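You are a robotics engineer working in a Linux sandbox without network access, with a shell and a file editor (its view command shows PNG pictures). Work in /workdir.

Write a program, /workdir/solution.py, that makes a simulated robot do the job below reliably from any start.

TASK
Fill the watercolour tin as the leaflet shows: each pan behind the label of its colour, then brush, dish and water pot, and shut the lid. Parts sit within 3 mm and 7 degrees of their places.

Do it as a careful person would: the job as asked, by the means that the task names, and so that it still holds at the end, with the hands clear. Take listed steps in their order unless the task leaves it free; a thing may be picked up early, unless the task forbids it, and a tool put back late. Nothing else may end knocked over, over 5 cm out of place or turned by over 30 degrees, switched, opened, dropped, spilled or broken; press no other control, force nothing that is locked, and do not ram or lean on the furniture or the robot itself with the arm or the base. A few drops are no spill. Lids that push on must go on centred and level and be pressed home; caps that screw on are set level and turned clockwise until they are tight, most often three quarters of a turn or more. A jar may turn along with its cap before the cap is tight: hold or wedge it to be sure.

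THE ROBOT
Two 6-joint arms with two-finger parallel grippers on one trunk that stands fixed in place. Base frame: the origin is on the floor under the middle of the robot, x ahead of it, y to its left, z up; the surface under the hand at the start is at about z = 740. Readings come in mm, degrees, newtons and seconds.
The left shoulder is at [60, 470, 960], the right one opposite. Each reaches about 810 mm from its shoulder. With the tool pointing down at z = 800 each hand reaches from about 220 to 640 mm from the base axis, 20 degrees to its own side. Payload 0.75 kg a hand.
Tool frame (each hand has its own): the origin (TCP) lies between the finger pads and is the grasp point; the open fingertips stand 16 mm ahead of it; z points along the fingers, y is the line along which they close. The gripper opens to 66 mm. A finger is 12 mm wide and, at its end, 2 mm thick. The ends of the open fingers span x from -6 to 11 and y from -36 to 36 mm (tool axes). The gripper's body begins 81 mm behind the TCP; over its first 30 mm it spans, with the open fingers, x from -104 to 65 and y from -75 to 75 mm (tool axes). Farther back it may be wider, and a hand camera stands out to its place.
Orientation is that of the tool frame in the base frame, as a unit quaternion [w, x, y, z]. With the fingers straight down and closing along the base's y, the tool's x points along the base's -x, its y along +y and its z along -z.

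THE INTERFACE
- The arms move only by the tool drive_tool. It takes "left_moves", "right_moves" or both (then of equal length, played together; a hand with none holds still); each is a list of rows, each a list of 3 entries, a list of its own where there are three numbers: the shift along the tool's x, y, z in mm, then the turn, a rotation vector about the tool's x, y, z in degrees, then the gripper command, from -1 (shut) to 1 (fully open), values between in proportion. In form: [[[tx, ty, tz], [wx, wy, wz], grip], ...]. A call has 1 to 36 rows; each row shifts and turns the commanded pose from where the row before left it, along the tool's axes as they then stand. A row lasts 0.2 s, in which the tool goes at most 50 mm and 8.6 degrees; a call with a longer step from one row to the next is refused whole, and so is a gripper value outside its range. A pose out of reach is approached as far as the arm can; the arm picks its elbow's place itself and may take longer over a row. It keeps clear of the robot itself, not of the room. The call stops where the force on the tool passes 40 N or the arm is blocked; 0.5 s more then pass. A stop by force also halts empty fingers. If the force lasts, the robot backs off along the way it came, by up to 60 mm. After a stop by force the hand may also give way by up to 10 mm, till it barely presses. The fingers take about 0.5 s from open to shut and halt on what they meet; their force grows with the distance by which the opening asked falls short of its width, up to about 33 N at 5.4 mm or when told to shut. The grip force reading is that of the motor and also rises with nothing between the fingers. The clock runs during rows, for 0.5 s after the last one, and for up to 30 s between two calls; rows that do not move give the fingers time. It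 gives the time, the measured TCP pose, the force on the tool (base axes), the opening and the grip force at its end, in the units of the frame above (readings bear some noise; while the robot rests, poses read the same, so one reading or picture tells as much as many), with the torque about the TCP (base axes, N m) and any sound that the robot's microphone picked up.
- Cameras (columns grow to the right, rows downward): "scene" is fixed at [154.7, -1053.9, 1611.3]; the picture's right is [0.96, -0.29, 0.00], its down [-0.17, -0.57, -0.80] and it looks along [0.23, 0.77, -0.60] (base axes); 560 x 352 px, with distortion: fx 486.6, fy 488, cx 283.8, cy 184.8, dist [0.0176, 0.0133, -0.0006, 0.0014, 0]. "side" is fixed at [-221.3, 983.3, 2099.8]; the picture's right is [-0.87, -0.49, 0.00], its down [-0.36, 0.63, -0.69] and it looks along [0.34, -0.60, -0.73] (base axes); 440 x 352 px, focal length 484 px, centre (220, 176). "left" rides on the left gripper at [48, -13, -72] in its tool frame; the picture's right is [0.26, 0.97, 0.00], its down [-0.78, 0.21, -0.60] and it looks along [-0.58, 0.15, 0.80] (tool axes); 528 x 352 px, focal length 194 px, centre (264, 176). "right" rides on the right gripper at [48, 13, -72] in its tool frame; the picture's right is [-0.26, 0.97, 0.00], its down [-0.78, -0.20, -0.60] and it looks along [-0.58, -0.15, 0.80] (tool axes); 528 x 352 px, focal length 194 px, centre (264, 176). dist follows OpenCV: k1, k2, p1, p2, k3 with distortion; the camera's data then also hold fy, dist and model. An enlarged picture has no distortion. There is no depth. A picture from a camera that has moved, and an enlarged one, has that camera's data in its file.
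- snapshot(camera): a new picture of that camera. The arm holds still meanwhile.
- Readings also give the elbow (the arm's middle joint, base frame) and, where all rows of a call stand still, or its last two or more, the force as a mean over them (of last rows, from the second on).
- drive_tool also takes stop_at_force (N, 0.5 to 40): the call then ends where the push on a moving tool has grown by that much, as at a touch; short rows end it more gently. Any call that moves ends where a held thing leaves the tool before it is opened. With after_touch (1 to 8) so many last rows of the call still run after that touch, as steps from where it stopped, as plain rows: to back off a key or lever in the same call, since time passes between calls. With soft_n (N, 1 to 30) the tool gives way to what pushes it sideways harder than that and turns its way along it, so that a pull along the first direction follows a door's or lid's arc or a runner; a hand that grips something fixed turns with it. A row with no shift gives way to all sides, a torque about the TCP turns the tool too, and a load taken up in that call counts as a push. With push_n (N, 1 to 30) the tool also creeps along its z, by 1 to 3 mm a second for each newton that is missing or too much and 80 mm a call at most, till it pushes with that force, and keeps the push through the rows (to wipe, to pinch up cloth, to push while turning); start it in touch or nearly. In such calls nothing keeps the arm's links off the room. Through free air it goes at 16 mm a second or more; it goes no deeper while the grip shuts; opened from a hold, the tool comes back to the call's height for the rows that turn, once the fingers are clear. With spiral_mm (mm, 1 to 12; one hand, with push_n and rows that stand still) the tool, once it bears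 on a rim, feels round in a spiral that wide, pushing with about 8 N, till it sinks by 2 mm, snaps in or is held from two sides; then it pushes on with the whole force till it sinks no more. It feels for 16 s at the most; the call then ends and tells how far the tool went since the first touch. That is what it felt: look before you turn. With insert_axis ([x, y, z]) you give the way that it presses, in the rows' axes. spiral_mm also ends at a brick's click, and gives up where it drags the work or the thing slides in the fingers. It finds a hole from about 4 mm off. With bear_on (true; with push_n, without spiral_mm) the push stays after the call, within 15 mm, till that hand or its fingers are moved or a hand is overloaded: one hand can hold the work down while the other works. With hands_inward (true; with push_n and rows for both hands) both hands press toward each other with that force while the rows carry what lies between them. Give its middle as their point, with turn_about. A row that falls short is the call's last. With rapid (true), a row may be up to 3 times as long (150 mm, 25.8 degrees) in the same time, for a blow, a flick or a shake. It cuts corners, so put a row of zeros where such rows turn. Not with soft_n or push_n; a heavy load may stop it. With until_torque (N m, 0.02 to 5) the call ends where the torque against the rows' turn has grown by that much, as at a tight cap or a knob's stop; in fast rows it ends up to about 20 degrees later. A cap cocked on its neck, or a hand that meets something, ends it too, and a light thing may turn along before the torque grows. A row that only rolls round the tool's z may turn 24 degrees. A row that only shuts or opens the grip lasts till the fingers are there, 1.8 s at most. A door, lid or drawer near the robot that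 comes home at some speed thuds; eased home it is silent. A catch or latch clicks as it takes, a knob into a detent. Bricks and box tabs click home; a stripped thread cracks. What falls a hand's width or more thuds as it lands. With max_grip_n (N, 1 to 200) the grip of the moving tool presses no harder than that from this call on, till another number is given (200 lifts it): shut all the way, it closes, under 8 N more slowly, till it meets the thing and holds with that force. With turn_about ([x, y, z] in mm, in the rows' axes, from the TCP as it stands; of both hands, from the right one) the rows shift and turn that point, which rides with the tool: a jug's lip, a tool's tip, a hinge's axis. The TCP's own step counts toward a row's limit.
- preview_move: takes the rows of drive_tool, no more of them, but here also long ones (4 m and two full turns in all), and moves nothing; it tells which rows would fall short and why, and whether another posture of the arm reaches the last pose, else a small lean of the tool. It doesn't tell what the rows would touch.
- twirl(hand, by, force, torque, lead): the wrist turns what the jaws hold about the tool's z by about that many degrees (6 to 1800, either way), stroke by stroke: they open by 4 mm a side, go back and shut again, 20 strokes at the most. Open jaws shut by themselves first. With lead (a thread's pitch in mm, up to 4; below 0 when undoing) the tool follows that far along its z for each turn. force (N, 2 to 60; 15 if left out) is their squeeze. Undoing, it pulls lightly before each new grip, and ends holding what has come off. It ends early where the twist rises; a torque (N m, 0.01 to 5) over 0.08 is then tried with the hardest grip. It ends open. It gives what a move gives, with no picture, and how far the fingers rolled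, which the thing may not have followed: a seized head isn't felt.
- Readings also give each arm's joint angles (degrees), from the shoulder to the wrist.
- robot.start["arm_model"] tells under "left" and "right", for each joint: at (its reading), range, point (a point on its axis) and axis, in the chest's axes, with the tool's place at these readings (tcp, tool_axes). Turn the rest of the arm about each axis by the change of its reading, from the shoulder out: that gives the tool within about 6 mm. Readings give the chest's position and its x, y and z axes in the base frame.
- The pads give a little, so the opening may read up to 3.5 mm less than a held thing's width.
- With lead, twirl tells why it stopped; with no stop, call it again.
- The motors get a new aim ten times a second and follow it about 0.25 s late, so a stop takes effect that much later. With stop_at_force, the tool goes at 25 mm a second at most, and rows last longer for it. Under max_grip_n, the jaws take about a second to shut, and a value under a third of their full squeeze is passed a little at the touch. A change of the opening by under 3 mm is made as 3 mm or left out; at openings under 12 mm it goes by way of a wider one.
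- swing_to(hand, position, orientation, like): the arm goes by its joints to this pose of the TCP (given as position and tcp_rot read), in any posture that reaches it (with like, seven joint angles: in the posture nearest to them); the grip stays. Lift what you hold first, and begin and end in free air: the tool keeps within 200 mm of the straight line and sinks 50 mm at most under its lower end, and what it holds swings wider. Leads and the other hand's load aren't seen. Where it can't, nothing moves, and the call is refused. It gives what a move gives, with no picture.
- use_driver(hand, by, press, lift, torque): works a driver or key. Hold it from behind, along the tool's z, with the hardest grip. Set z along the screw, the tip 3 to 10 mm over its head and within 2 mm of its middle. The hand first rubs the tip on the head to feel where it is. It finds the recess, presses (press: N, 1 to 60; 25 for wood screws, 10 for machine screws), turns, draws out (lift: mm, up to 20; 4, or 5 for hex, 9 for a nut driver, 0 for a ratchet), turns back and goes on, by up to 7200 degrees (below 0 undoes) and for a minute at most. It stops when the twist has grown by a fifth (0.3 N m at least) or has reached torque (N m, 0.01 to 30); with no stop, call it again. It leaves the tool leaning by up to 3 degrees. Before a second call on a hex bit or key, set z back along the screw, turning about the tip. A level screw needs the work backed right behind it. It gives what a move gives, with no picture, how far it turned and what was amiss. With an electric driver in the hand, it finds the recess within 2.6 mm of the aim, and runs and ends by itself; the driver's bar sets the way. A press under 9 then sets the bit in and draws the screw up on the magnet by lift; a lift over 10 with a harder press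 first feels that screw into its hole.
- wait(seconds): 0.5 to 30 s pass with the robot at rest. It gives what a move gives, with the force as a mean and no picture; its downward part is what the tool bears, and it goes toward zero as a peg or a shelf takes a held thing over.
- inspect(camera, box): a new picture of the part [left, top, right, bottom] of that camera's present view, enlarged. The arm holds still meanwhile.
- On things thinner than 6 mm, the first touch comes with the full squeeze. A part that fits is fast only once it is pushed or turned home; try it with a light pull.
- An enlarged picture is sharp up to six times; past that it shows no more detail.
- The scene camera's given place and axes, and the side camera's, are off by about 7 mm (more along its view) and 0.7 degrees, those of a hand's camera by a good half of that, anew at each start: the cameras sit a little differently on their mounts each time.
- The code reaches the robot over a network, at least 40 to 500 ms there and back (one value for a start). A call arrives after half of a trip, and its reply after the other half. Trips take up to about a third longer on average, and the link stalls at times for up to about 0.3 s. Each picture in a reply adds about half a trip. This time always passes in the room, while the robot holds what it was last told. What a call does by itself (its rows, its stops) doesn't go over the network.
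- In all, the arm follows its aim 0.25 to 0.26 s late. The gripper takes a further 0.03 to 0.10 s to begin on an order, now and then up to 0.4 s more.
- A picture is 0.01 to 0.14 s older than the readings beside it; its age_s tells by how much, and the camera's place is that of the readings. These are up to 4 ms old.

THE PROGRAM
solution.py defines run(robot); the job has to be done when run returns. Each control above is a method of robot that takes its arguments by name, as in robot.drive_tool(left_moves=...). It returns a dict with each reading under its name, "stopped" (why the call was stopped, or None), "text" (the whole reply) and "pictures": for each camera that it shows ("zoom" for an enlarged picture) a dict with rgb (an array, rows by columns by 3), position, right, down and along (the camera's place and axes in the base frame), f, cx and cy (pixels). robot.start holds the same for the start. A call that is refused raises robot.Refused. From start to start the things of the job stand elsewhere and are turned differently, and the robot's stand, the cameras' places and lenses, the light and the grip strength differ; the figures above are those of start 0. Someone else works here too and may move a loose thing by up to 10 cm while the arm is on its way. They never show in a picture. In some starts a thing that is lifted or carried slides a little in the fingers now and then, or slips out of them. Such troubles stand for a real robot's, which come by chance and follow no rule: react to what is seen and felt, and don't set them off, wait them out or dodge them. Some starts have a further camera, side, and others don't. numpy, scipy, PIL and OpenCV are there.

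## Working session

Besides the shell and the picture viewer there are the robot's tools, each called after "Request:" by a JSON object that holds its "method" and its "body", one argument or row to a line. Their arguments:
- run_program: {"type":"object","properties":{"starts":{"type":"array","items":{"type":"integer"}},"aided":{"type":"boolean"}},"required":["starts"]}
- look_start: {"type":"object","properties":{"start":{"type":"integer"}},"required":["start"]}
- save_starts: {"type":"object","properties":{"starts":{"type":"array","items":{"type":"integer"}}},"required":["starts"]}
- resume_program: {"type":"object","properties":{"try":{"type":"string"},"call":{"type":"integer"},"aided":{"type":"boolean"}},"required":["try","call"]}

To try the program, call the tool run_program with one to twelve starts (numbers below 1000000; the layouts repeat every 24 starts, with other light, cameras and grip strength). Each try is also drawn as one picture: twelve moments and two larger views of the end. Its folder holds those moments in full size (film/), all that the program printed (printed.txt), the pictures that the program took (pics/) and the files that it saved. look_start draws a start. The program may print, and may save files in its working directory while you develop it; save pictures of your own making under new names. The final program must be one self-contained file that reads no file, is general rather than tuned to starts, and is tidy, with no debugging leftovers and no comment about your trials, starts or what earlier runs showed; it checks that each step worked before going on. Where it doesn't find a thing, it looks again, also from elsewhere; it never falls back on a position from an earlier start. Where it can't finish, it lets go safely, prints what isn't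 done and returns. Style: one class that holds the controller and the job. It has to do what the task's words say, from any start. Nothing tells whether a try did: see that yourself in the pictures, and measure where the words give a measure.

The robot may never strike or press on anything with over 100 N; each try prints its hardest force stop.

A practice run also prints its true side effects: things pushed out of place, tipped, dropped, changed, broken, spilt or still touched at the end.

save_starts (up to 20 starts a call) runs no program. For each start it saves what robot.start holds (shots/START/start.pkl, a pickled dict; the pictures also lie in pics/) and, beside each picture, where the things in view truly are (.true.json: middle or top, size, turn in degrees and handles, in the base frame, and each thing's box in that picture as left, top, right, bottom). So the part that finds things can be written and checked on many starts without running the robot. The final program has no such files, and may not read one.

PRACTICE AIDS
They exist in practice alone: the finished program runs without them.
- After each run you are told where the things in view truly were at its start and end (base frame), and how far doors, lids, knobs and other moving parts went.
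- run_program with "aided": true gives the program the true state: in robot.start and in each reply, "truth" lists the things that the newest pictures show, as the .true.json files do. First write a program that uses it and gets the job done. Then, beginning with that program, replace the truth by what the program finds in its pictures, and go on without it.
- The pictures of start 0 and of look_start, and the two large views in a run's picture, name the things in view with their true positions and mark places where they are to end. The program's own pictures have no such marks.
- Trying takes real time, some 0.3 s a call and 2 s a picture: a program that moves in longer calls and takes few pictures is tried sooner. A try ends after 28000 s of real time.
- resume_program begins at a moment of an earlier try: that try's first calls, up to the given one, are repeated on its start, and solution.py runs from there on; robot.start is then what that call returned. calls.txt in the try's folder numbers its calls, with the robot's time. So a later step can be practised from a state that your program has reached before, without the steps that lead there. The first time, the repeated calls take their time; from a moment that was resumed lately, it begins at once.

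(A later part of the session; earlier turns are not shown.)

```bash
        """Where the fingertips truly are at these joint readings."""
        return self.forward(arm, (arm.joints if joints is None else joints) + arm.offset)[0] @ TIPS

    def joints_for(self, arm, hand, near=None):
        if near is None:
            towards = hand[:3, 3] - arm.points[1]
            waist = -arm.side * np.degrees(np.arctan2(towards[1], towards[0]))
            near = np.array([waist, 25, 70, 0, 75, (arm.side * yaw_of(hand) + waist) % 360 - 180])
        return self.inverse(arm, hand @ inv(TIPS), near + arm.offset) - arm.offset

    @staticmethod
    def wrist(arm, hand):
        """From the shoulder to the wrist."""
        return carry(hand, [0, 0, -200] - TIPS[:3, 3]) - arm.points[1]

    def reaches(self, arm, hand, limit=REACH):
        if not 280 < norm(self.wrist(arm, hand)) < limit:
            return False
        try:
            joints = self.joints_for(arm, hand)
        except Trouble:
            return False
        return (joints > arm.limits[:, 0] + 10).all() and (joints < arm.limits[:, 1] - 10).all()

    def within_reach(self, arm, hand):
        wrist = self.wrist(arm, hand)
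        share = np.sqrt(max((REACH + 8) ** 2 - wrist[2] ** 2, 0)) / norm(wrist[:2])
        return frame([*(wrist[:2] * min(share - 1, 0)), 0]) @ hand

    # Moving

    def read(self, arm, reply):
        arm.tool = frame(reply[arm.name + '_position'],
                         Rotation.from_quat(np.roll(reply[arm.name + '_tcp_rot'], -1)).as_matrix())
        arm.joints = self.inverse(arm, arm.tool, np.array(reply[arm.name + '_joint angles'])[JOINTS])
        arm.opening = reply[arm.name + '_opening']

    def anchor(self, arm):
        """Sets the commanded pose, which is not reported, to a known one."""
        quaternion = np.roll(Rotation.from_matrix(arm.tool[:3, :3]).as_quat(), 1)
        arm.command = arm.tool
        try:
            self.read(arm, self.robot.swing_to(hand=arm.name, position=arm.tool[:3, 3].tolist(),
                                               orientation=quaternion.tolist(),
                                               like=np.insert(arm.joints, 2, 0).tolist()))
        except self.robot.Refused:
            self.read(arm, self.robot.wait(seconds=.5))

    def drive(self, arm, commands, rest=0):
        rows = []
        for command in commands:
            for pose in between(arm.command, command, 49, 8.5):
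                step = inv(arm.command) @ pose
                rows.append([step[:3, 3].tolist(), turn_of(step).tolist(), arm.grip])
                arm.command = pose
        rows += [[[0, 0, 0], [0, 0, 0], arm.grip]] * rest
        for first in range(0, len(rows), 36):
            reply = self.robot.drive_tool(**{arm.name + '_moves': rows[first:first + 36]})
            self.read(arm, reply)
            if reply['stopped']:
                raise Trouble('the %s arm was stopped: %s' % (arm.name, reply['stopped']))

    def aim(self, arm, joints, way):
        """The command that brings the joints there against sag and friction, moving each the given way."""
        wrist = self.wrist(arm, self.hand(arm, joints))
        backward, forward = arm.lag + np.outer([.0029, .0013], [0, norm(wrist[:2]), 0, 0, 0, 0])
        return self.forward(arm, joints - (backward + forward) / 2 - way * (forward - backward) / 2)[0]

    def move(self, arm, *goals, step=35.):
        pose, joints, commands = self.hand(arm), arm.joints, []
        for goal in goals:
            for pose in between(pose, goal, step):
                wanted = self.joints_for(arm, pose, joints)
                way, joints = np.clip((wanted - joints) / .2, -1, 1), wanted
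                commands.append(self.aim(arm, joints, way))
        self.drive(arm, commands + [commands[-1], self.aim(arm, joints, 0)])
        if gap(self.hand(arm), pose)[0] > 25:
            raise Trouble('the %s arm did not arrive' % arm.name)

    def ease(self, arm, goal, learn=.3):
        """A short, exact move that ends slowly. Returns by how much it missed."""
        joints = self.joints_for(arm, goal, arm.joints)
        way = np.clip((joints - arm.joints) / .04, -1, 1)
        start, end = arm.command, self.aim(arm, joints, way)
        count = 7 + int(gap(start, end)[0] / 15)
        shares = 1 - (1 - np.arange(1, count + 2).clip(0, count) / count) ** 2.5
        self.drive(arm, [blend(start, end, s) for s in shares] + [self.aim(arm, joints, 0)])
        moved = np.flatnonzero(np.abs(way) == 1)
        arm.lag[(way[moved] > 0).astype(int), moved] += learn * (arm.joints - joints)[moved].clip(-.6, .6)
        return (self.hand(arm) - goal)[:3, 3]

    def set_opening(self, arm, opening, rest=3):
        arm.grip = float(np.clip(opening / 33 - 1, -1, 1))
        self.drive(arm, [], rest)

    def lid(self, angle):
        """The middle of the lid's outer face."""
        return self.tin @ frame(HINGE, turn([-angle, 0, 0])) @ frame([0, -LID_SIZE[1] / 2, LID_SIZE[2]])

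    @staticmethod
    def hull(hand, opening):
        finger = FINGER + [0, opening / 2, 0]
        return carry(hand, np.vstack([finger, finger * [1, -1, 1], BODY]))

    def travel(self, arm, goal):
        """Goes to a pose as low as the open lid allows, so that a part that slips has not far to fall."""
        self.engage(arm)
        start = self.hand(arm)
        spin = self.hand(arm, (arm.joints + self.joints_for(arm, goal)) / 2)[:3, :3]
        routes = []
        for height, detour in ((0, 0), (0, 60), (50, 0), (50, 60), (110, 0), (150, 60)):
            first, last = (raised(pose, max(TRAVEL + height - pose[2, 3], 0)) for pose in (start, goal))
            middle = frame((first + last)[:3, 3] / 2 - detour * self.tin[:3, 1], spin)
            route = [self.within_reach(arm, pose) for pose in (first, middle, last)] + [goal]
            room = min(self.room_by_lid(arm, pose) for a, b in zip(route[:2], route[1:]) for pose in between(a, b, 15))
            routes.append((min(room, 25, self.room_by_lid(arm, goal) - 1), -len(routes), route))
        self.move(arm, *max(routes)[2])

    def room_by_lid(self, arm, hand):
        points = self.hull(hand, arm.opening)
        if arm.part:
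            points = np.vstack([points, carry(hand @ arm.hold, corners(*arm.part.kind.size))])
        return distance_to_box(points, self.lid(LID_OPEN), LID_SIZE)

    def engage(self, arm):
        for other in self.arms:
            if other is not arm and not other.parked:
                self.park(other)
        self.arm, arm.parked = arm, False

    def park(self, arm):
        self.arm = arm
        start, goal = self.hand(arm), frame([330, 450 * arm.side, 960], pointing_down(0))
        first = self.within_reach(arm, raised(start, max(900 - start[2, 3], 0)))
        spin = self.hand(arm, (arm.joints + self.joints_for(arm, goal)) / 2)[:3, :3]
        self.move(arm, first, self.within_reach(arm, frame((first + goal)[:3, 3] / 2, spin)), goal)
        arm.parked = True

    def nearest_arm(self, place):
        return min(self.arms, key=lambda arm: norm(place - arm.points[1]))

    # Pictures

    def look(self, arm, target=None, zoom=2.):
        if target is None:
            picture = self.robot.snapshot(camera=arm.name)['pictures'][arm.name]
        else:
            whole = self.robot.start['pictures'][arm.name]
            size = np.array(whole['rgb'].shape[1::-1])
            point = carry(inv(self.hand(arm) @ arm.eye), target)
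            middle = point[:2] / point[2] * whole['f'] + size / 2
            corner = np.clip(middle - size / zoom / 2, 0, size - size / zoom)
            box = np.r_[corner, corner + size / zoom].round().astype(int).tolist()
            picture = self.robot.inspect(camera=arm.name, box=box)['pictures']['zoom']
        hand = self.hand(arm)
        return SimpleNamespace(rgb=picture['rgb'], f=picture['f'], centre=np.array([picture['cx'], picture['cy']]),
                               hand=hand, camera=hand @ arm.eye, opening=arm.opening, white=arm.white)

    def look_from_above(self, arm, target, distance, yaw, zoom=None, least_lean=0):
        sight = arm.eye[:3, :3] @ [0, -.55, 1]
        axis = np.cross(target - arm.points[1], [0, 0, 1])
        for lean in range(least_lean, 52, 3):
            rotation = turn(lean * axis / norm(axis)) @ pointing_down(yaw)
            pose = frame(target - rotation @ (arm.eye[:3, 3] + distance * sight / norm(sight)), rotation)
            if self.reaches(arm, pose, REACH - 10) and self.room_by_lid(arm, pose) > 15:
                self.engage(arm)
                if not arm.part:
                    arm.grip = 1.
                self.travel(arm, pose)
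                return self.look(arm, target if zoom else None, zoom)
        return None

    @staticmethod
    def project(view, poses, points):
        poses = inv(view.camera) @ poses
        seen = np.asarray(points, float) @ np.swapaxes(poses[..., :3, :3], -1, -2) + poses[..., None, :3, 3]
        return seen[..., :2] / np.maximum(seen[..., 2:], 1) * view.f + view.centre

    def hidden(self, view, solids=(), holding=False):
        """The part of a picture that the fingers and the given solids cover."""
        solids, y = list(solids), view.opening / 2
        for s in (-1, 1):
            if not holding or s * carry(inv(view.hand), view.camera[:3, 3])[1] > y:
                solids.append((view.hand, [[x, s * (y + out), z] for x, out, z in (
                    (5, 0, 0), (-5, 0, 0), (5, 2, 0), (14, 23, -45), (14, 0, -45), (-24, 0, -50), (-24, 60, -50),
                    (5, 60, -40))]))
        mask = np.zeros(view.rgb.shape[:2], 'u1')
        for pose, points in solids:
            outline = cv2.convexHull(self.project(view, pose, points).clip(-9999, 9999).astype('i4'))
            cv2.fillConvexPoly(mask, outline, 1)
        return mask > 0

    @staticmethod
    def tone(view, kind=PAN):
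        return cv2.GaussianBlur(kind.tone(view.rgb).astype('f4'), (0, 0), .7)

    def colours_at(self, view, pose, points):
        image = (view.rgb * 200. / view.white).astype('f4')
        image[self.hidden(view)] = np.nan
        return sample(image, self.project(view, pose, points))

    def colour_of(self, view, kind, pose):
        """The colour of a part where it has least glare, or None if too little of it shows."""
        seen = self.colours_at(view, pose, kind.patch)
        seen = seen[np.isfinite(seen).all(1)]
        if len(seen) < len(kind.patch) / 3:
            return None
        return np.median(seen[np.argsort(seen.min(1))[:len(seen) // 2]], 0)

    def in_sight(self, view, mask, pose, edges):
        return edges[sample(mask.astype('f4'), self.project(view, pose, edges[:, :3])) == 0]

    def find_edges(self, view, image, pose, edges, reach):
        at, ahead, aside = (self.project(view, pose, edges[:, :3] + .1 * d) for d in (0, edges[:, 3:6], edges[:, 6:]))
        along = (ahead - at) / (norm(ahead - at, axis=1)[:, None] + 1e-9)
        normal = along[:, ::-1] * [-1, 1]
        normal *= np.sign(((aside - at) * normal).sum(1))[:, None]
        steps = np.arange(-reach - 1.5, reach + 1.6, .5)
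        across = at[:, None] + steps[:, None] * normal[:, None]
        profile = sum(sample(image, across + k * along[:, None]) for k in (-1.5, -.5, .5, 1.5)) / 4
        seen = np.isfinite(profile).all(1)
        profile = np.nan_to_num(profile)
        rise = profile[:, 4:] - profile[:, :-4]
        contrast = (rise / ((profile[:, 4:] + profile[:, :-4]) / 2 + 10))[:, 1:-1]
        peak = (rise[:, 1:-1] >= rise[:, :-2]) & (rise[:, 1:-1] > rise[:, 2:]) & (contrast > .035)
        score = peak * np.sqrt(contrast.clip(0, .35)) * np.exp(-.5 * (steps[3:-3] / reach) ** 2)
        best, rows = score.argmax(1), np.arange(len(edges))
        a, b, c = (rise[rows, best + k] for k in range(3))
        shift = steps[best + 3] + .25 * (a - c) / np.minimum(a - 2 * b + c, -1e-6)
        return at + shift[:, None] * normal, normal, seen & (score[rows, best] > 0)

    def fit(self, view, image, guess, start, edges, reaches, spread):
        """Lays an edge model on a picture. Returns its pose and how many, and what share, of its points fit."""
        def shifted(x):
            return guess @ frame(x[3:], turn(x[:3]))

        def misses(x):
            return np.r_[((self.project(view, shifted(x), edges[found, :3]) - at[found]) * normal[found]).sum(1),
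                         x / spread]

        if len(edges) < 12:
            return start, 0, 0.
        x = np.r_[turn_of(inv(guess) @ start), (inv(guess) @ start)[:3, 3]]
        for reach in reaches:
            at, normal, found = self.find_edges(view, image, shifted(x), edges, reach)
            x = least_squares(misses, x, loss='cauchy', f_scale=max(reach / 5, .4), max_nfev=8).x
        hits = int((np.abs(misses(x)[:-6]) < 1.3).sum())
        return shifted(x), hits, hits / len(edges)

    def contrast(self, view, image, poses, edges, width):
        bright, dark = (sample(image, self.project(view, poses, edges[:, :3] + s * width * edges[:, 6:]))
                        for s in (1, -1))
        return np.nan_to_num(np.log((bright + 10) / (dark + 10)).clip(-.4, .4)).mean(1)

    def search(self, score, pose, spread, count):
        """The best scoring pose around a guess; spread gives three turns and three shifts."""
        def poses(xs):
            shifts = np.tile(np.eye(4), (len(xs), 1, 1))
            shifts[:, :3, :3], shifts[:, :3, 3] = turn(xs[:, :3]), xs[:, 3:]
            return pose @ shifts

        xs = self.random.normal(size=(count, 6)) * spread
        xs[0] = 0
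        for k in range(9):
            scores = np.concatenate([score(poses(xs[first:first + 4000])) for first in range(0, len(xs), 4000)])
            best = xs[np.argsort(-scores)[:25]]
            noise = self.random.normal(size=(400, 6)) * np.minimum(spread, [4, 4, 4, 10, 10, 10]) * .5 * .72 ** k
            xs = np.vstack([best, best[self.random.integers(0, 25, 400)] + noise])
        return poses(best[:1])[0], scores.max()

    def see_part(self, view, kind, guess, tilt, yaw, shift, height, holding=False):
        """The pose of a part near a guess, with the given uncertainties, or None if it is not there."""
        spread = np.array([tilt * (kind is not BRUSH), tilt, yaw * (kind is not POT), shift, shift, height]) + .01
        image, mask = self.tone(view, kind), self.hidden(view, holding=holding)
        edges = kind.edges(carry(inv(guess), view.camera[:3, 3]))
        masked = np.where(mask, np.nan, image)
        pose, _ = self.search(lambda poses: self.contrast(view, masked, poses, edges[::2], .6), guess, spread,
                              int(2000 + 200 * shift ** 2))
        pose, hits, share = self.fit(view, image, guess, pose, self.in_sight(view, mask, pose, edges), (4, 3, 2),
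                                     spread / 2)
        return pose if hits >= 40 and share > .62 else None

    def paint_match(self, view, image, poses, paint):
        seen = sample(image, self.project(view, poses, paint[:, :3]))
        valid, wanted = np.isfinite(seen[..., :1]), chroma(paint[:, 3:])
        count = valid.sum(1, keepdims=True) + 1e-3
        seen = np.nan_to_num(seen)
        a = (seen - seen.sum(1, keepdims=True) / count) * valid
        b = (wanted - (wanted * valid).sum(1, keepdims=True) / count) * valid
        match = (a * b).sum((1, 2)) / np.sqrt((a * a).sum((1, 2)) * (b * b).sum((1, 2)) + 9)
        return match * (count[:, 0, 0] / len(wanted)) ** .1

    def see_tin(self, view, tilt, yaw, shift, height, solids=()):
        """The pose of the tin, by the colours of its labels and then by its edges, or None if it is not there."""
        seated = [part for part in self.parts if part.seated]
        paint = np.vstack([TIN_PAINT] + [[[*point, *part.paint] for point in carry(part.slot, part.kind.patch[::4])]
                                         for part in seated if part.kind is PAN])
        colours = chroma(cv2.GaussianBlur(view.rgb, (0, 0), 1))
        colours[self.hidden(view, solids)] = np.nan
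        below = carry(inv(self.tin), carry(view.camera, [0, 0, 60])) * [1, 0, 0] + [0, -20, 0]
        pivot = frame(below.clip(-100, 100))
        guess = level([*carry(self.tin, pivot[:3, 3])[:2], INSERT], yaw_of(self.tin))
        pose, match = self.search(lambda poses: self.paint_match(view, colours, poses @ inv(pivot), paint), guess,
                                  np.array([tilt, tilt, yaw, shift, shift, height]), int(2500 + 10 * shift ** 2))
        solids = [*solids] + [(pose @ inv(pivot) @ part.slot, corners(*part.kind.size[:2], part.kind.seat))
                              for part in seated]
        mask = cv2.dilate(self.hidden(view, solids).astype('u1'), np.ones((7, 7)))
        edges = self.in_sight(view, mask, pose @ inv(pivot), TIN_EDGES) - np.r_[pivot[:3, 3], np.zeros(6)]
        pose, hits, share = self.fit(view, self.tone(view), guess, pose, edges, (8, 5, 3, 2),
                                     np.array([tilt, tilt, 25, 50, 50, height]))
        return pose @ inv(pivot) if match > .6 and hits >= 40 and share > .55 else None

    def candidates(self, view, kind, middle, count):
        """The places in a picture where the outline of a kind of part fits best, with their scores."""
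        steps = np.arange(-220., 221)
        grid = np.stack([*np.meshgrid(middle[0] + steps, middle[1] + steps), np.full((441, 441), kind.top)], -1)
        image = np.where(self.hidden(view), np.nan, np.log(self.tone(view, kind) + 10))
        slopes = np.nan_to_num(np.gradient(sample(image, self.project(view, np.eye(4), grid))))
        slopes /= np.hypot(norm(slopes, axis=0), .06)
        best, yaws = np.zeros(grid.shape[:2]), np.zeros(grid.shape[:2])
        edges, half = kind.edges(np.array([0, 0, 300.])), int(kind.size[0] * .6)
        for yaw in range(0, kind.period, 3):
            spin = turn([0, 0, yaw])
            columns, rows = (edges[:, :3] @ spin.T + half).round().astype(int).T[:2]
            kernels = np.zeros((2, 2 * half + 1, 2 * half + 1), 'f4')
            np.add.at(kernels, (slice(None), rows, columns), (edges[:, 6:] @ spin.T).T[1::-1] / len(edges))
            score = sum(cv2.filter2D(slope, -1, kernel) for slope, kernel in zip(slopes, kernels))
            yaws[score > best], best = yaw, np.maximum(best, score)
        for _ in range(count):
            row, column = np.unravel_index(best.argmax(), best.shape)
            yield level(grid[row, column], yaws[row, column]), best[row, column]
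            cv2.circle(best, (int(column), int(row)), int(kind.size[0] / 2), 0, -1)

    # Calibration

    def calibrate_eye(self, arm):
        """Finds where the hand's camera sits by the fingertips that it shows."""
        view = self.look(arm, self.hand(arm)[:3, 3], 2.2)
        image, y = self.tone(view, POT), arm.opening / 2 - .26
        edges = np.vstack([edge for s in (-1, 1) for edge in (
            line([4.94, s * y, 0], [-4.94, s * y, 0], [0, -.7 * s, .7], 14),
            line([4.94, s * (y + 2), 0], [7.7, s * (y + 8.1), -14], [1, 0, .3], 14),
            line([-4.94, s * y, 0], [-9.84, s * (y + 1.33), -14], [-.5, -.85 * s, 0], 14))])
        pose, _ = self.search(lambda poses: self.contrast(view, image, poses, edges[::2], 1.2), view.hand,
                              np.array([0, 0, 0, 7, 7, 7]), 20000)
        pose, hits, _ = self.fit(view, image, view.hand, pose, edges, (6, 4, 3, 2), np.array([.2, .2, .2, 25, 25, 25]))
        return hits, inv(pose) @ view.camera

    def calibrate_joints(self, arm, sightings):
        """Finds the errors of the joint readings that make all sightings agree on one level tin."""
        def misses(x):
            tin, out = level([x[6], x[7], INSERT + x[9]], x[8]), [x[:6] / 3.5, [x[9] / .5]]
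            for joints, seen in sightings:
                pose = self.forward(arm, joints + x[:6])[0] @ TIPS
                error = inv(tin) @ pose @ seen
                out += [error[:3, 3], turn_of(error) / .3, (pose - self.forward(arm, joints)[0] @ TIPS)[:3, 3] / 12]
            return np.concatenate(out)

        tin = self.hand(arm, sightings[-1][0]) @ sightings[-1][1]
        x = least_squares(misses, np.r_[arm.offset, tin[:2, 3], yaw_of(tin), 0], loss='soft_l1').x
        arm.offset, self.tin = x[:6], level([x[6], x[7], INSERT], x[8])

    def calibrate(self, arm):
        eyes = []
        for x, y in ((410, 0), (410, 130), (330, 260), (330, -60)):
            if max((hits for hits, _ in eyes), default=0) < 70:
                self.look_from_above(arm, np.array([x, y * arm.side, INSERT]), 330, 0)
                eyes.append(self.calibrate_eye(arm))
        hits, arm.eye = max(eyes, key=lambda eye: eye[0])
        if hits < 50:
            raise Trouble('the %s camera does not show the fingertips' % arm.name)
        for _ in range(3):
            view = self.survey_tin(arm)
            sightings = [(arm.joints, inv(view.hand) @ self.tin)]
            grey = self.project(view, self.tin, lattice(range(-120, 121, 20), (20, 30), (0,)))
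            arm.white = np.nanmedian(sample(view.rgb.astype('f4'), grey), 0)
            self.calibrate_joints(arm, sightings)
            for x, distance, yaw, lean in ((60, 200, 90, 0), (10, 170, 90, 28), (60, 180, 45, 0)):
                view = self.look_from_above(arm, carry(self.tin, [-x * arm.side, -25, 0]), distance, -yaw * arm.side,
                                            least_lean=lean)
                if view:
                    tin = self.see_tin(view, 2, 3, 10, 6)
                    if tin is None or gap(tin, self.tin)[0] > 25:
                        break
                    sightings.append((arm.joints, inv(view.hand) @ tin))
                    self.calibrate_joints(arm, sightings)
            else:
                return
        raise Trouble('the tin does not keep still')

    # Finding things

    def survey_tin(self, arm):
        """Finds the tin from high above, wherever it stands, and keeps the picture of the mat around it."""
        for x, y in ((0, 0), (0, 110), (0, -110), (-90, 0), (90, 0), (0, 220), (0, -220)):
            target = np.array([self.tin[0, 3] + x - 55, self.tin[1, 3] + y, INSERT])
            view = self.look_from_above(arm, target, 320, yaw_of(self.tin) + 90 - 15 * arm.side)
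            tin = self.see_tin(view, 2, 14, 60, 4, self.load(arm)) if view else None
            if tin is not None:
                self.tin, self.surveyed, self.mat = tin, tin, view
                return view
        raise Trouble('the tin is not to be seen')

    def load(self, arm):
        return [(self.hand(arm) @ arm.hold, corners(*arm.part.kind.size))] if arm.part else []

    def scan(self, view, middle):
        """Notes the loose parts that a picture shows."""
        missing = [part for part in self.parts if not part.seated and part.pose is None]
        found = []
        for kind, model, count in ((PAN, PAN, 14), (PAN, PALE_PAN, 14), (DISH, DISH, 3), (POT, POT, 2), (BRUSH, BRUSH, 2)):
            paints = [part.paint for part in self.parts if part.kind is kind
                      and (model is not PALE_PAN or part.name == 'white')]
            if any(part.kind is kind for part in missing):
                for pose, score in self.candidates(view, model, middle, count):
                    colour = self.colour_of(view, kind, pose) if score > (.52 if model is PAN else .66) else None
                    if colour is not None and min(colour_misfit(colour, paint) for paint in paints) < 32:
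                        found.append(SimpleNamespace(kind=kind, pose=pose, colour=colour, score=score))
        things = []
        for thing in sorted(found, key=lambda thing: -thing.score):
            others = [other.pose for other in things] + [self.tin @ part.slot for part in self.parts if part.seated]
            if all(gap(thing.pose, other)[0] > (70 if thing.kind is BRUSH and other[2, 3] == BRUSH.top else 20)
                   for other in others):
                things.append(thing)
        self.name_things(things)

    def name_things(self, things):
        """Gives each loose part the thing, newly seen or known, that has its colour."""
        loose = [part for part in self.parts if not part.seated]
        for part in loose:
            if part.pose is not None:
                same = [thing for thing in things if thing.kind is part.kind and gap(thing.pose, part.pose)[0] < 20]
                for thing in same:
                    thing.colour = min(thing.colour, part.colour, key=np.min)
                if not same:
                    things = things + [SimpleNamespace(kind=part.kind, pose=part.pose, colour=part.colour, old=True)]
        costs = np.full((len(loose), len(things) + len(loose)), 40.)
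        for (i, part), (k, thing) in product(enumerate(loose), enumerate(things)):
            costs[i, k] = colour_misfit(thing.colour, part.paint) + 4 * hasattr(thing, 'old') if thing.kind is part.kind else 99
        for part, k in zip(loose, linear_sum_assignment(costs)[1]):
            part.pose, part.colour = (things[k].pose, things[k].colour) if k < len(things) else (None, None)

    def scan_at(self, x, y):
        target = np.array([x, y, BOARD])
        arm = self.nearest_arm(target)
        view = self.look_from_above(arm, target, 270, -105 * arm.side, 1.5)
        if view:
            self.scan(view, target)

    def find(self, part):
        """Looks for a part, first around where it last was and then all over the table."""
        places = [(x, self.tin[1, 3] + y) for y in (305, -305, 200, -200, 420, -420, 90, -90) for x in (340, 540)]
        if part.last is not None:
            around = [(0, 0), (-70, 70), (70, -70), (70, 70), (-70, -70)]
            places = [part.last[:2] + shift for shift in around] + sorted(places, key=lambda p: norm(p - part.last[:2]))
        for x, y in places:
            self.scan_at(x, y)
            if part.pose is not None:
                return
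        raise Trouble('it is not to be seen')

    def lose(self, part, place):
        part.pose, part.last, part.seated = None, place[:3, 3], False

    # Planning

    @staticmethod
    def width(kind, hold):
        return float(np.abs(hold[1, :2]) @ kind.size[:2]) if kind in (PAN, DISH) else kind.size[1]

    def strain(self, arm, hand):
        """How awkward a pose is: a hand works best upright, with its camera on the side of its shoulder."""
        wrist = self.wrist(arm, hand)
        if norm(wrist) > REACH:
            return np.inf
        tilt = tilt_of(hand)
        return tilt + 2 * max(tilt - 25, 0) + 4 * (1 + hand[:2, 0] @ wrist[:2] / norm(wrist[:2]))

    def crowding(self, arm, part, hand, opening):
        """How much a pose lacks room for the fingers and the hand."""
        if not self.reaches(arm, hand):
            return np.inf
        points = self.hull(hand, opening)
        boxes = [(self.tin @ pose, size) for pose, size in TIN_WALLS]
        boxes += [(self.tin @ other.slot if other.seated else other.pose, other.kind.size) for other in self.parts
                  if other is not part and (other.seated or other.pose is not None)]
        room = min(distance_to_box(points, *box) for box in boxes)
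        return 8 * max(3 - room, 0) + 3 * max(14 - distance_to_box(points, self.lid(LID_OPEN), LID_SIZE), 0)

    def free_spots(self, part):
        """Places on the bare mat in front of the tin where one hand can leave a part for the other, with costs."""
        length, width, height = part.kind.size
        ground = lattice(np.arange(-length / 2 - 6, length / 2 + 7, 4), np.linspace(-12 - width / 2, 12 + width / 2, 12),
                         (-height,))
        finisher, spots = self.nearest_arm(carry(self.tin, part.slot[:3, 3])), []
        for x, y, yaw in product(range(-120, 121, 30), (-112, -128), (0, 30, -30)):
            spot = level([*carry(self.tin, [x, y, 0])[:2], TABLE + height], yaw_of(self.tin) + yaw)
            red, green, blue = self.colours_at(self.mat, spot, ground).T + 15
            taken = any(other is not part and other.pose is not None and not other.seated
                        and distance_to_box(carry(spot, ground), other.pose, other.kind.size) < 8 for other in self.parts)
            if np.mean(green > 1.08 * np.sqrt(red * blue)) > .97 and not taken:
                stretch = norm(spot[:2, 3] - finisher.points[1, :2])
                spots.append((35 + 40 * part.relays + .35 * max(stretch - 570, 0) + .05 * abs(yaw) - .1 * (y + 112), spot))
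        return spots

    def destination(self, arm, part, hold, spots, limit=np.inf):
        """The best place to bring a part held like this: its cost, its pose and whether it is the part's slot."""
        options = []
        for cost, place, home in [(0, self.tin @ part.slot, True)] + [(*spot, False) for spot in spots]:
            for alike in part.kind.alike if cost < limit else ():
                hand = place @ alike @ inv(hold)
                outside = max(abs(carry(inv(self.tin), carry(hand, arm.eye[:3, 3]))[0]) - 110, 0) if home else 0
                options.append((cost + self.strain(arm, hand) + .08 * outside, hand, place @ alike, home))
        best = limit, None, False
        for cost, hand, place, home in sorted(options, key=lambda option: option[0]):
            if cost < best[0]:
                cost += self.crowding(arm, part, raised(hand, 2), self.width(part.kind, hold) + 8)
                best = min(best, (cost, place, home), key=lambda option: option[0])
        return best

    def plan(self, part, spots):
        """The best way to take a part: the arm, the hand's pose on the part, and whether it then goes home."""
        kind, options = part.kind, []
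        floor = BOARD if part.pose[2, 3] - kind.size[2] > TABLE + 5 else TABLE
        for arm, side, lean in product(self.arms, kind.sides, (0, 8, 15, 20, 25, 30, 35, 40)):
            grasp = frame([kind.grip[0], 0, 0]) @ side @ frame([0, 0, kind.grip[2] + 5 * np.sin(np.radians(lean))],
                                                               pointing_down(0, lean))
            width = self.width(kind, inv(grasp))
            options.append((.3 * self.strain(arm, part.pose @ grasp) + .6 * (width - kind.size[1]), arm, grasp, width))
        best = 200, None, None, False
        for cost, arm, grasp, width in sorted(options, key=lambda option: option[0]):
            if cost < best[0]:
                hand = part.pose @ grasp
                cost += self.crowding(arm, part, hand, width + 12)
                cost += 8 * max(floor - self.hull(hand, width + 12)[:, 2].min(), 0) * (kind is BRUSH)
                more, place, home = self.destination(arm, part, inv(grasp), spots, best[0] - cost)
                if place is not None:
                    best = cost + more, arm, grasp, home
        return best

    def mat_spots(self, arm, part):
        if gap(self.surveyed, self.tin)[0] > 25:
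            self.survey_tin(arm)
        return self.free_spots(part)

    # Picking and placing

    def fetch(self, part):
        """Finds a part, makes sure of it from close by and lifts it."""
        if part.pose is None:
            self.find(part)
        kind = part.kind
        cost, arm, grasp, _ = self.plan(part, [])
        if cost > 35:
            cost, arm, grasp, _ = self.plan(part, self.mat_spots(self.arm, part))
        if arm is None:
            self.lose(part, part.pose)
            raise Trouble('no hand can take it')
        self.engage(arm)
        width = self.width(kind, inv(grasp))
        arm.grip = (width + 12) / 33 - 1
        self.travel(arm, self.within_reach(arm, raised(part.pose @ grasp, 45)))
        self.confirm(arm, part, 6, 7, 4)
        for _ in range(3):
            self.ease(arm, raised(part.pose @ grasp, 15))
            before = part.pose
            self.confirm(arm, part, 1, 1.5, 1)
            if gap(before, part.pose)[0] < 4:
                break
        if norm(self.ease(arm, part.pose @ grasp, .15)) > 4.5:
            self.lose(part, part.pose)
            raise Trouble('the fingers did not get down beside it')
        arm.part, arm.hold, part.last = part, inv(self.hand(arm)) @ part.pose, part.pose[:3, 3]
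        self.set_opening(arm, 0)
        self.check_grip(arm)
        self.move(arm, self.within_reach(arm, raised(self.hand(arm), 30)), step=12)
        self.see_hold(arm, self.look(arm, self.hand(arm)[:3, 3], 1.5 if kind is BRUSH else 2))

    def confirm(self, arm, part, yaw, shift, height):
        """Measures a loose part from close by and checks its colour."""
        view = self.look(arm, part.pose[:3, 3], 1.4 if part.kind is BRUSH else 2)
        pose = self.see_part(view, part.kind, part.pose, .3 + min(tilt_of(part.pose), 2), yaw, shift, height)
        if pose is None:
            pose = self.see_part(view, part.kind, part.pose, 6, 8, 9, 5)
        if pose is None:
            self.lose(part, part.pose)
            raise Trouble('it is not where it was')
        part.pose, colour = pose, self.colour_of(view, part.kind, pose)
        if colour is not None and part.kind is PAN:
            self.name_things([SimpleNamespace(kind=PAN, pose=pose, colour=colour)])
            if part.pose is not pose:
                raise Trouble('the pan that was taken for it has another colour')

    def check_grip(self, arm):
        if abs(arm.opening + 1 - self.width(arm.part.kind, arm.hold)) > 4:
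            raise Trouble('it is not properly in the fingers')

    def see_hold(self, arm, view):
        """Measures how the part sits in the fingers, where it may have slid."""
        self.check_grip(arm)
        for tilt, yaw, shift, height in ((1.5, 1, 1.5, 1), (8, 2, 5, 4)):
            pose = self.see_part(view, arm.part.kind, view.hand @ arm.hold, tilt, yaw, shift, height, holding=True)
            if pose is not None:
                arm.hold = inv(view.hand) @ pose
                return True
        return False

    def see_both(self, arm, shift):
        """Measures the held part and the tin in one picture. Returns how far the tin is from where it was thought."""
        view = self.look(arm, carry(self.hand(arm), [15, 0, 0]), 1.4)
        self.see_hold(arm, view)
        tin = self.see_tin(view, 1, shift / 3, shift, 3, self.load(arm))
        if tin is None:
            self.survey_tin(arm)
            return np.inf
        moved, self.tin = norm(carry(tin, arm.part.slot[:3, 3]) - carry(self.tin, arm.part.slot[:3, 3])), tin
        return moved

    def deliver(self, arm):
        """Brings the held part home or, if this hand cannot, to where the other hand can take it."""
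        part = arm.part
        for _ in range(5):
            cost, place, home = self.destination(arm, part, arm.hold, [])
            if cost > 35:
                cost, place, home = self.destination(arm, part, arm.hold, self.mat_spots(arm, part))
            if place is None:
                break
            alike = inv(part.slot) @ inv(self.tin) @ place
            over = inv(self.tin) @ place
            over[1:3, 3] = -35 if home else -70, part.kind.size[2] + 32
            self.travel(arm, self.within_reach(arm, self.tin @ over @ inv(arm.hold)))
            if self.see_both(arm, 9) > 20:
                continue
            if not home:
                return self.set_down(arm, level([*carry(self.tin, (inv(self.tin) @ place)[:3, 3])[:2], place[2, 3]], 0)
                                     @ frame(rotation=place[:3, :3]))
            if self.insert(arm, alike):
                return self.release(arm, alike)
        raise Trouble('it could not be brought to its place')

    def insert(self, arm, alike):
        """Lowers the held part into its slot. Returns whether it went in."""
        part = arm.part

        def goal(height, shift=(0, 0)):
            return self.tin @ frame([*shift, part.kind.size[2] - part.kind.seat + height]) @ part.slot @ alike @ inv(arm.hold)

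        depth = part.kind.size[2] - part.kind.seat
        self.move(arm, self.within_reach(arm, goal(22)))
        for shift in ((0, 0), (0, 0), (1.5, 0), (-1.5, 0), (0, 1.3), (0, -1.3)):
            for _ in range(3):
                self.ease(arm, goal(11, shift))
                moved = self.see_both(arm, 3)
                if moved > 20:
                    return False
                if moved < 5:
                    break
            miss = self.ease(arm, goal(3, shift))
            bias = np.zeros(3)
            for _ in range(2):
                if norm(miss[:2]) > 1.1:
                    bias = bias - miss * [.6, .6, 0]
                    self.ease(arm, frame(bias) @ goal(10, shift), 0)
                    miss = self.ease(arm, frame(bias) @ goal(3, shift), .15) + bias
            if self.ease(arm, frame(bias) @ goal(-depth - .5, shift), 0)[2] < 3.5:
                return True
        raise Trouble('it does not go into its slot')

    def let_go(self, arm):
        part, pose = arm.part, self.hand(arm) @ arm.hold
        self.set_opening(arm, self.width(part.kind, arm.hold) + 8)
        arm.part, part.pose, part.last = None, pose, pose[:3, 3]
        self.move(arm, self.within_reach(arm, raised(self.hand(arm), 15)), step=5)
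        arm.grip = 1.
        self.move(arm, self.within_reach(arm, raised(self.hand(arm), 25)), step=12)

    def set_down(self, arm, place):
        part = arm.part
        self.move(arm, self.within_reach(arm, raised(place @ inv(arm.hold), 35)), raised(place @ inv(arm.hold), 15))
        self.ease(arm, raised(place @ inv(arm.hold), -2.5), 0)
        self.let_go(arm)
        part.pose, part.relays = level([*part.pose[:2, 3], place[2, 3]], yaw_of(part.pose)), part.relays + 1
        self.confirm(arm, part, 2, 3, 2)

    def release(self, arm, alike):
        """Lets the part go in its slot and checks that it is home."""
        part = arm.part
        self.let_go(arm)
        view = self.look(arm, carry(self.tin, part.slot[:3, 3]), 1.5)
        part.pose = self.tin @ part.slot @ (np.eye(4) if part.kind is BRUSH else alike)
        pose = self.see_part(view, part.kind, part.pose, 4, 2, 2, 2.5)
        if pose is None:
            self.lose(part, part.pose)
            raise Trouble('it is not to be seen in its slot')
        tin = self.see_tin(view, 1, 1, 3, 3, [(pose, corners(*part.kind.size[:2], part.kind.seat + 2))])
        self.tin, part.pose = self.tin if tin is None else tin, pose
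        part.seated = self.is_home(part, pose)

    def is_home(self, part, pose):
        error = inv(self.tin @ part.slot) @ pose
        return norm(error[:2, 3]) < 2.8 and error[2, 3] < 2.2 and tilt_of(error) < (1.8 if part.kind is BRUSH else 4.5)

    def back_off(self):
        """Gets the working arm free after a mishap and notes a part that it has lost."""
        arm = self.arm
        self.anchor(arm)
        part = arm.part
        if part and abs(arm.opening + 1 - self.width(part.kind, arm.hold)) > 4:
            self.set_opening(arm, min(self.width(part.kind, arm.hold), 40) + 14 if arm.opening < 40 else 66)
            self.lose(part, self.hand(arm))
            arm.part = None
        hand = self.hand(arm)
        self.move(arm, self.within_reach(arm, raised(hand, max(TRAVEL + 5 - hand[2, 3], 5))), step=10)

    def persist(self, name, step, done, attempts):
        """Repeats a step until it has worked."""
        for _ in range(attempts):
            try:
                if not done():
                    step()
            except (Trouble, self.robot.Refused) as trouble:
                print('%s: %s' % (name, trouble))
                try:
                    self.back_off()
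                except (Trouble, self.robot.Refused):
                    self.anchor(self.arm)
        return done()

    def install(self, part):
        if not self.arm.part:
            self.fetch(part)
        self.deliver(self.arm)

    # The job

    def run(self):
        for arm in self.arms:
            self.anchor(arm)
        for arm in self.arms[::-1]:
            self.calibrate(arm)
            for x in (390, 530):
                self.scan_at(x, self.tin[1, 3] + 305 * arm.side)
        for part in self.parts:
            self.persist(part.name, lambda: self.install(part), lambda: part.seated, 8)
        for arm in self.arms:
            self.park(arm)


def run(robot):
    Job(robot).run()
E
cat > devbase.py <<'E'
from job import *
from devrun import *
import traceback,sys,time
def rel(A,B): D=inv(A)@B; return f'{D[:3,3].round(1)} {turn_of(D).round(1)}'
def tr(P,n):
    if n not in P.truth or 'tin' not in P.truth: return ''
    t=P.truth[n]; tin=P.truth['tin']; T=level(tin['centre'][:2]+[0],tin['yaw'])
    return f"TRUE {t['centre']} tilt {t['tilt']} off {(carry(inv(T),t['centre'])[:2]-SLOTS[n]).round(1)} dyaw {(t['yaw']-tin['yaw']+45)%90-45} tin {tin['centre'][:2]} {tin['yaw']}"
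class Dev(Job):
    def __init__(s,robot):
        s.moves=[]; s.views=[]; s.tag=''; s.f=open('trace.txt','w'); super().__init__(robot)
    def say(s,*a): print(f'[{s.robot.n} v{len(s.views)-1} {s.robot.last.get("clock",0):.0f}s]',*a,file=s.f,flush=True)
    def ease(s,arm,g,*a,**k):
        q=arm.joints.copy(); e=super().ease(arm,g,*a,**k); s.moves.append((arm.name,q,arm.joints.copy(),g,e,arm.lag.copy(),sys._getframe(1).f_code.co_name)); s.say('  ease',sys._getframe(1).f_code.co_name,f'z{g[2,3]:.1f}',e.round(1)); return e
    def look(s,arm,*a,**k):
        v=super().look(arm,*a,**k); v.arm=arm.name; v.truth=dict(s.robot.truth); v.tag=s.tag+' '+sys._getframe(1).f_code.co_name; v.call=s.robot.n; v.fits=[]; v.calls=[]; s.views.append(v); return v
    def fit(s,view,image,guess,start,edges,*a):
        r=super().fit(view,image,guess,start,edges,*a); s.lastfit=r
        if hasattr(view,'fits'): view.fits.append((r[0],edges))
        return r
    def search(s,*a): r=super().search(*a); s.lastscore=r[1]; return r
    def see_part(s,view,kind,guess,*a,**k):
        r=super().see_part(view,kind,guess,*a,**k); p,h,sh=s.lastfit
        view.calls.append(('part',[n for n,x in KINDS.items() if x is kind][0],guess,a,k,r))
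        s.say('  part',sys._getframe(1).f_code.co_name,'OK' if r is not None else 'FAIL',h,round(sh,2),round(float(s.lastscore),2),rel(guess,p),f'z{p[2,3]:.1f}'); return r
    def see_tin(s,view,*a,**k):
        g=s.tin; r=super().see_tin(view,*a,**k); p,h,sh=s.lastfit
        view.calls.append(('tin',[x.seated for x in s.parts],g,a,k,r))
        s.say('  tin',sys._getframe(1).f_code.co_name,'OK' if r is not None else 'FAIL',h,round(sh,2),round(float(s.lastscore),2),rel(g,r) if r is not None else '',f'z{p[2,3]:.1f} tilt{tilt_of(p):.1f}'); return r
    def calibrate_eye(s,arm): r=super().calibrate_eye(arm); s.say('eye',arm.name,r[0],r[1][:3,3].round(1)); return r
    def calibrate(s,arm): s.tag='cal'; super().calibrate(arm); s.say('offsets',arm.offset.round(1),arm.white); s.tag='scan'
    def scan(s,*a):
        super().scan(*a); s.say('scan',' '.join(f'{p.name}:{p.pose[0,3]:.0f},{p.pose[1,3]:.0f},{yaw_of(p.pose):.0f}/{colour_misfit(p.colour,p.paint):.0f}' for p in s.parts if p.pose is not None and not p.seated))
    def plan(s,part,spots):
        t=time.time(); r=super().plan(part,spots); s.say(' plan',len(spots),round(r[0],1),r[1] and (r[1].name,round(tilt_of(r[2])),round(yaw_of(r[2]))),r[3],f'{time.time()-t:.1f}s'); return r
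    def install(s,part): s.tag=part.name; s.say('INSTALL',part.name); super().install(part)
    def is_home(s,part,pose):
        r=super().is_home(part,pose); s.say(' HOME' if r else ' NOT HOME',part.name,rel(s.tin@part.slot,pose),tr(s.robot,part.name)); return r
    def back_off(s): s.say('TROUBLE',sys.exc_info()[1],s.arm.opening); super().back_off()
KINDS=dict(PAN=PAN,DISH=DISH,POT=POT,BRUSH=BRUSH,PALE_PAN=PALE_PAN)
def main(robot,exp=lambda j,P:j.run(),cls=Dev):
    P=Proxy(robot); j=cls(P); t=time.time()
    try: exp(j,P)
    except Exception: traceback.print_exc(file=sys.stdout)
    for a in j.arms: a.part=None
    P.save(moves=j.moves,views=j.views,arms=j.arms)
    print('not seated:',[p.name for p in j.parts if not p.seated],'shut',j.shut,f'real {time.time()-t:.0f}s cpu {time.process_time():.0f}s')
E
cat > devrun.py <<'E'
import pickle, numpy as np, time
np.set_printoptions(precision=2,suppress=True,linewidth=200)
class Proxy:
    def __init__(s,robot):
        s._r=robot; s.start=robot.start; s.Refused=robot.Refused; s.log=[]; s.n=0; s.truth={}; s.last=robot.start; s._t(robot.start)
    def _t(s,r):
        for t in r.get('truth') or []: s.truth[t['name'].replace(' refill pan','').split()[-1]]=t
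    def __getattr__(s,n):
        f=getattr(s._r,n)
        def g(**kw):
            s.n+=1; r=f(**kw); s.log.append((n,kw,{k:v for k,v in r.items() if k not in('pictures','truth')})); s._t(r)
            if 'left_position' in r: s.last=r
            return r
        return g
    def save(s,**extra): pickle.dump(dict(start=s.start,log=s.log,**extra),open('log.pkl','wb'))
E
cat > solution.py <<'E'
import sys; sys.path.insert(0,'/workdir')
from devbase import *
def run(robot): main(robot)
E
cat > show.py <<'E'
from ld import *
def show(L,j,idx,cols=3,out='pics/m.png',scale=1):
    ims=[]
    for i in idx:
        v=L['views'][i]; im=v.rgb[...,::-1].copy()
        for k,(p,e) in enumerate(getattr(v,'fits',[])):
            if len(e): draw(j,v,p,e,im=im,col=[(0,255,255),(0,0,255),(255,0,255),(255,255,0)][k%4])
        cv2.putText(im,f'{i} {v.tag}',(4,14),0,.5,(0,255,255)); ims.append(im)
    mont(ims,out,cols,scale)
if __name__=='__main__':
    L,j=load(sys.argv[1]); idx=[int(a) for a in sys.argv[2:]]; show(L,j,idx,3 if len(idx)!=4 else 2)
E
sed -i "s#glob.glob(f'/workdir/runs/{run}\*/log.pkl')\[0\]#sorted(glob.glob(f'/workdir/runs/{run}*/log.pkl'),key=len)[0]#" ld.py
cat > det.py <<'E'
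from ld import *
import time
for s in (1,2,4,7,12,16):
    L=pickle.load(open(f'runs/018_start{s}/log.pkl','rb'))
    class R: start=L['start']
    j=Job(R); TR=L['views'][-1].truth; t0=time.time()
    for v in [v for v in L['views'] if v.tag=='survey'][::-1]:
        tv=[w for w in L['views'] if w.arm==v.arm and w.tag=='tin'][1]; j.tin=v.tin
        v.white=np.nanmedian(sample(tv.rgb.astype('f4'),j.project(tv,v.tin,np.array([[x,y,0] for x in range(-120,121,20) for y in (20,30)]))),0)
        d=v.camera[:3,:3]@[0,-.5,1]; mid=v.camera[:3,3]+d*(760-v.camera[2,3])/d[2]
        j.scan(v,mid)
    print(s,' '.join(f"{p.name}:"+(f"{norm(p.pose[:2,3]-TR[p.name]['centre'][:2]):.0f},{(yaw_of(p.pose)-TR[p.name]['yaw']+90*(p.name=='brush')+p.kind.period/2)%p.kind.period-p.kind.period/2:.0f}/{colour_misfit(p.colour,p.paint):.0f}" if p.pose is not None else 'NONE') for p in j.parts),f'{time.time()-t0:.0f}s')
E
python det.py
```

```text
1 blue:6,-2/5 teal:4,-2/7 green:5,-1/20 brown:5,-2/6 white:224,1/4 yellow:4,-2/3 orange:5,-2/5 red:322,65/34 pink:5,1/8 purple:5,0/6 brush:2,-2/3 dish:4,-1/7 pot:211,0/6 11s
2 blue:5,2/3 teal:7,2/7 green:550,47/30 brown:4,-1/3 white:225,2/5 yellow:7,2/8 orange:8,-1/2 red:9,2/6 pink:7,2/5 purple:6,-2/5 brush:6,-2/5 dish:5,-1/18 pot:5,0/4 11s
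4 blue:1,-1/5 teal:1,1/8 green:9,0/18 brown:1,1/5 white:198,16/4 yellow:2,1/5 orange:2,1/5 red:2,1/8 pink:2,1/5 purple:8,0/8 brush:6,-1/8 dish:9,0/7 pot:175,0/8 10s
7 blue:5,2/5 teal:4,1/4 green:2,1/3 brown:6,1/5 white:203,4/4 yellow:6,1/5 orange:5,1/6 red:5,1/3 pink:8,1/3 purple:2,-1/3 brush:3,-0/5 dish:2,1/8 pot:2,0/4 10s
12 blue:2,1/5 teal:3,0/10 green:7,-2/5 brown:2,0/2 white:3,0/4 yellow:2,0/4 orange:2,0/2 red:3,0/4 pink:2,0/4 purple:6,-1/6 brush:6,-2/6 dish:8,-1/14 pot:7,0/4 10s
16 blue:10,2/4 teal:8,0/6 green:2,1/19 brown:10,0/5 white:9,0/3 yellow:11,0/6 orange:13,0/3 red:10,0/5 pink:11,0/7 purple:1,-1/6 brush:1,0/4 dish:1,-2/7 pot:239,0/6 10s
```

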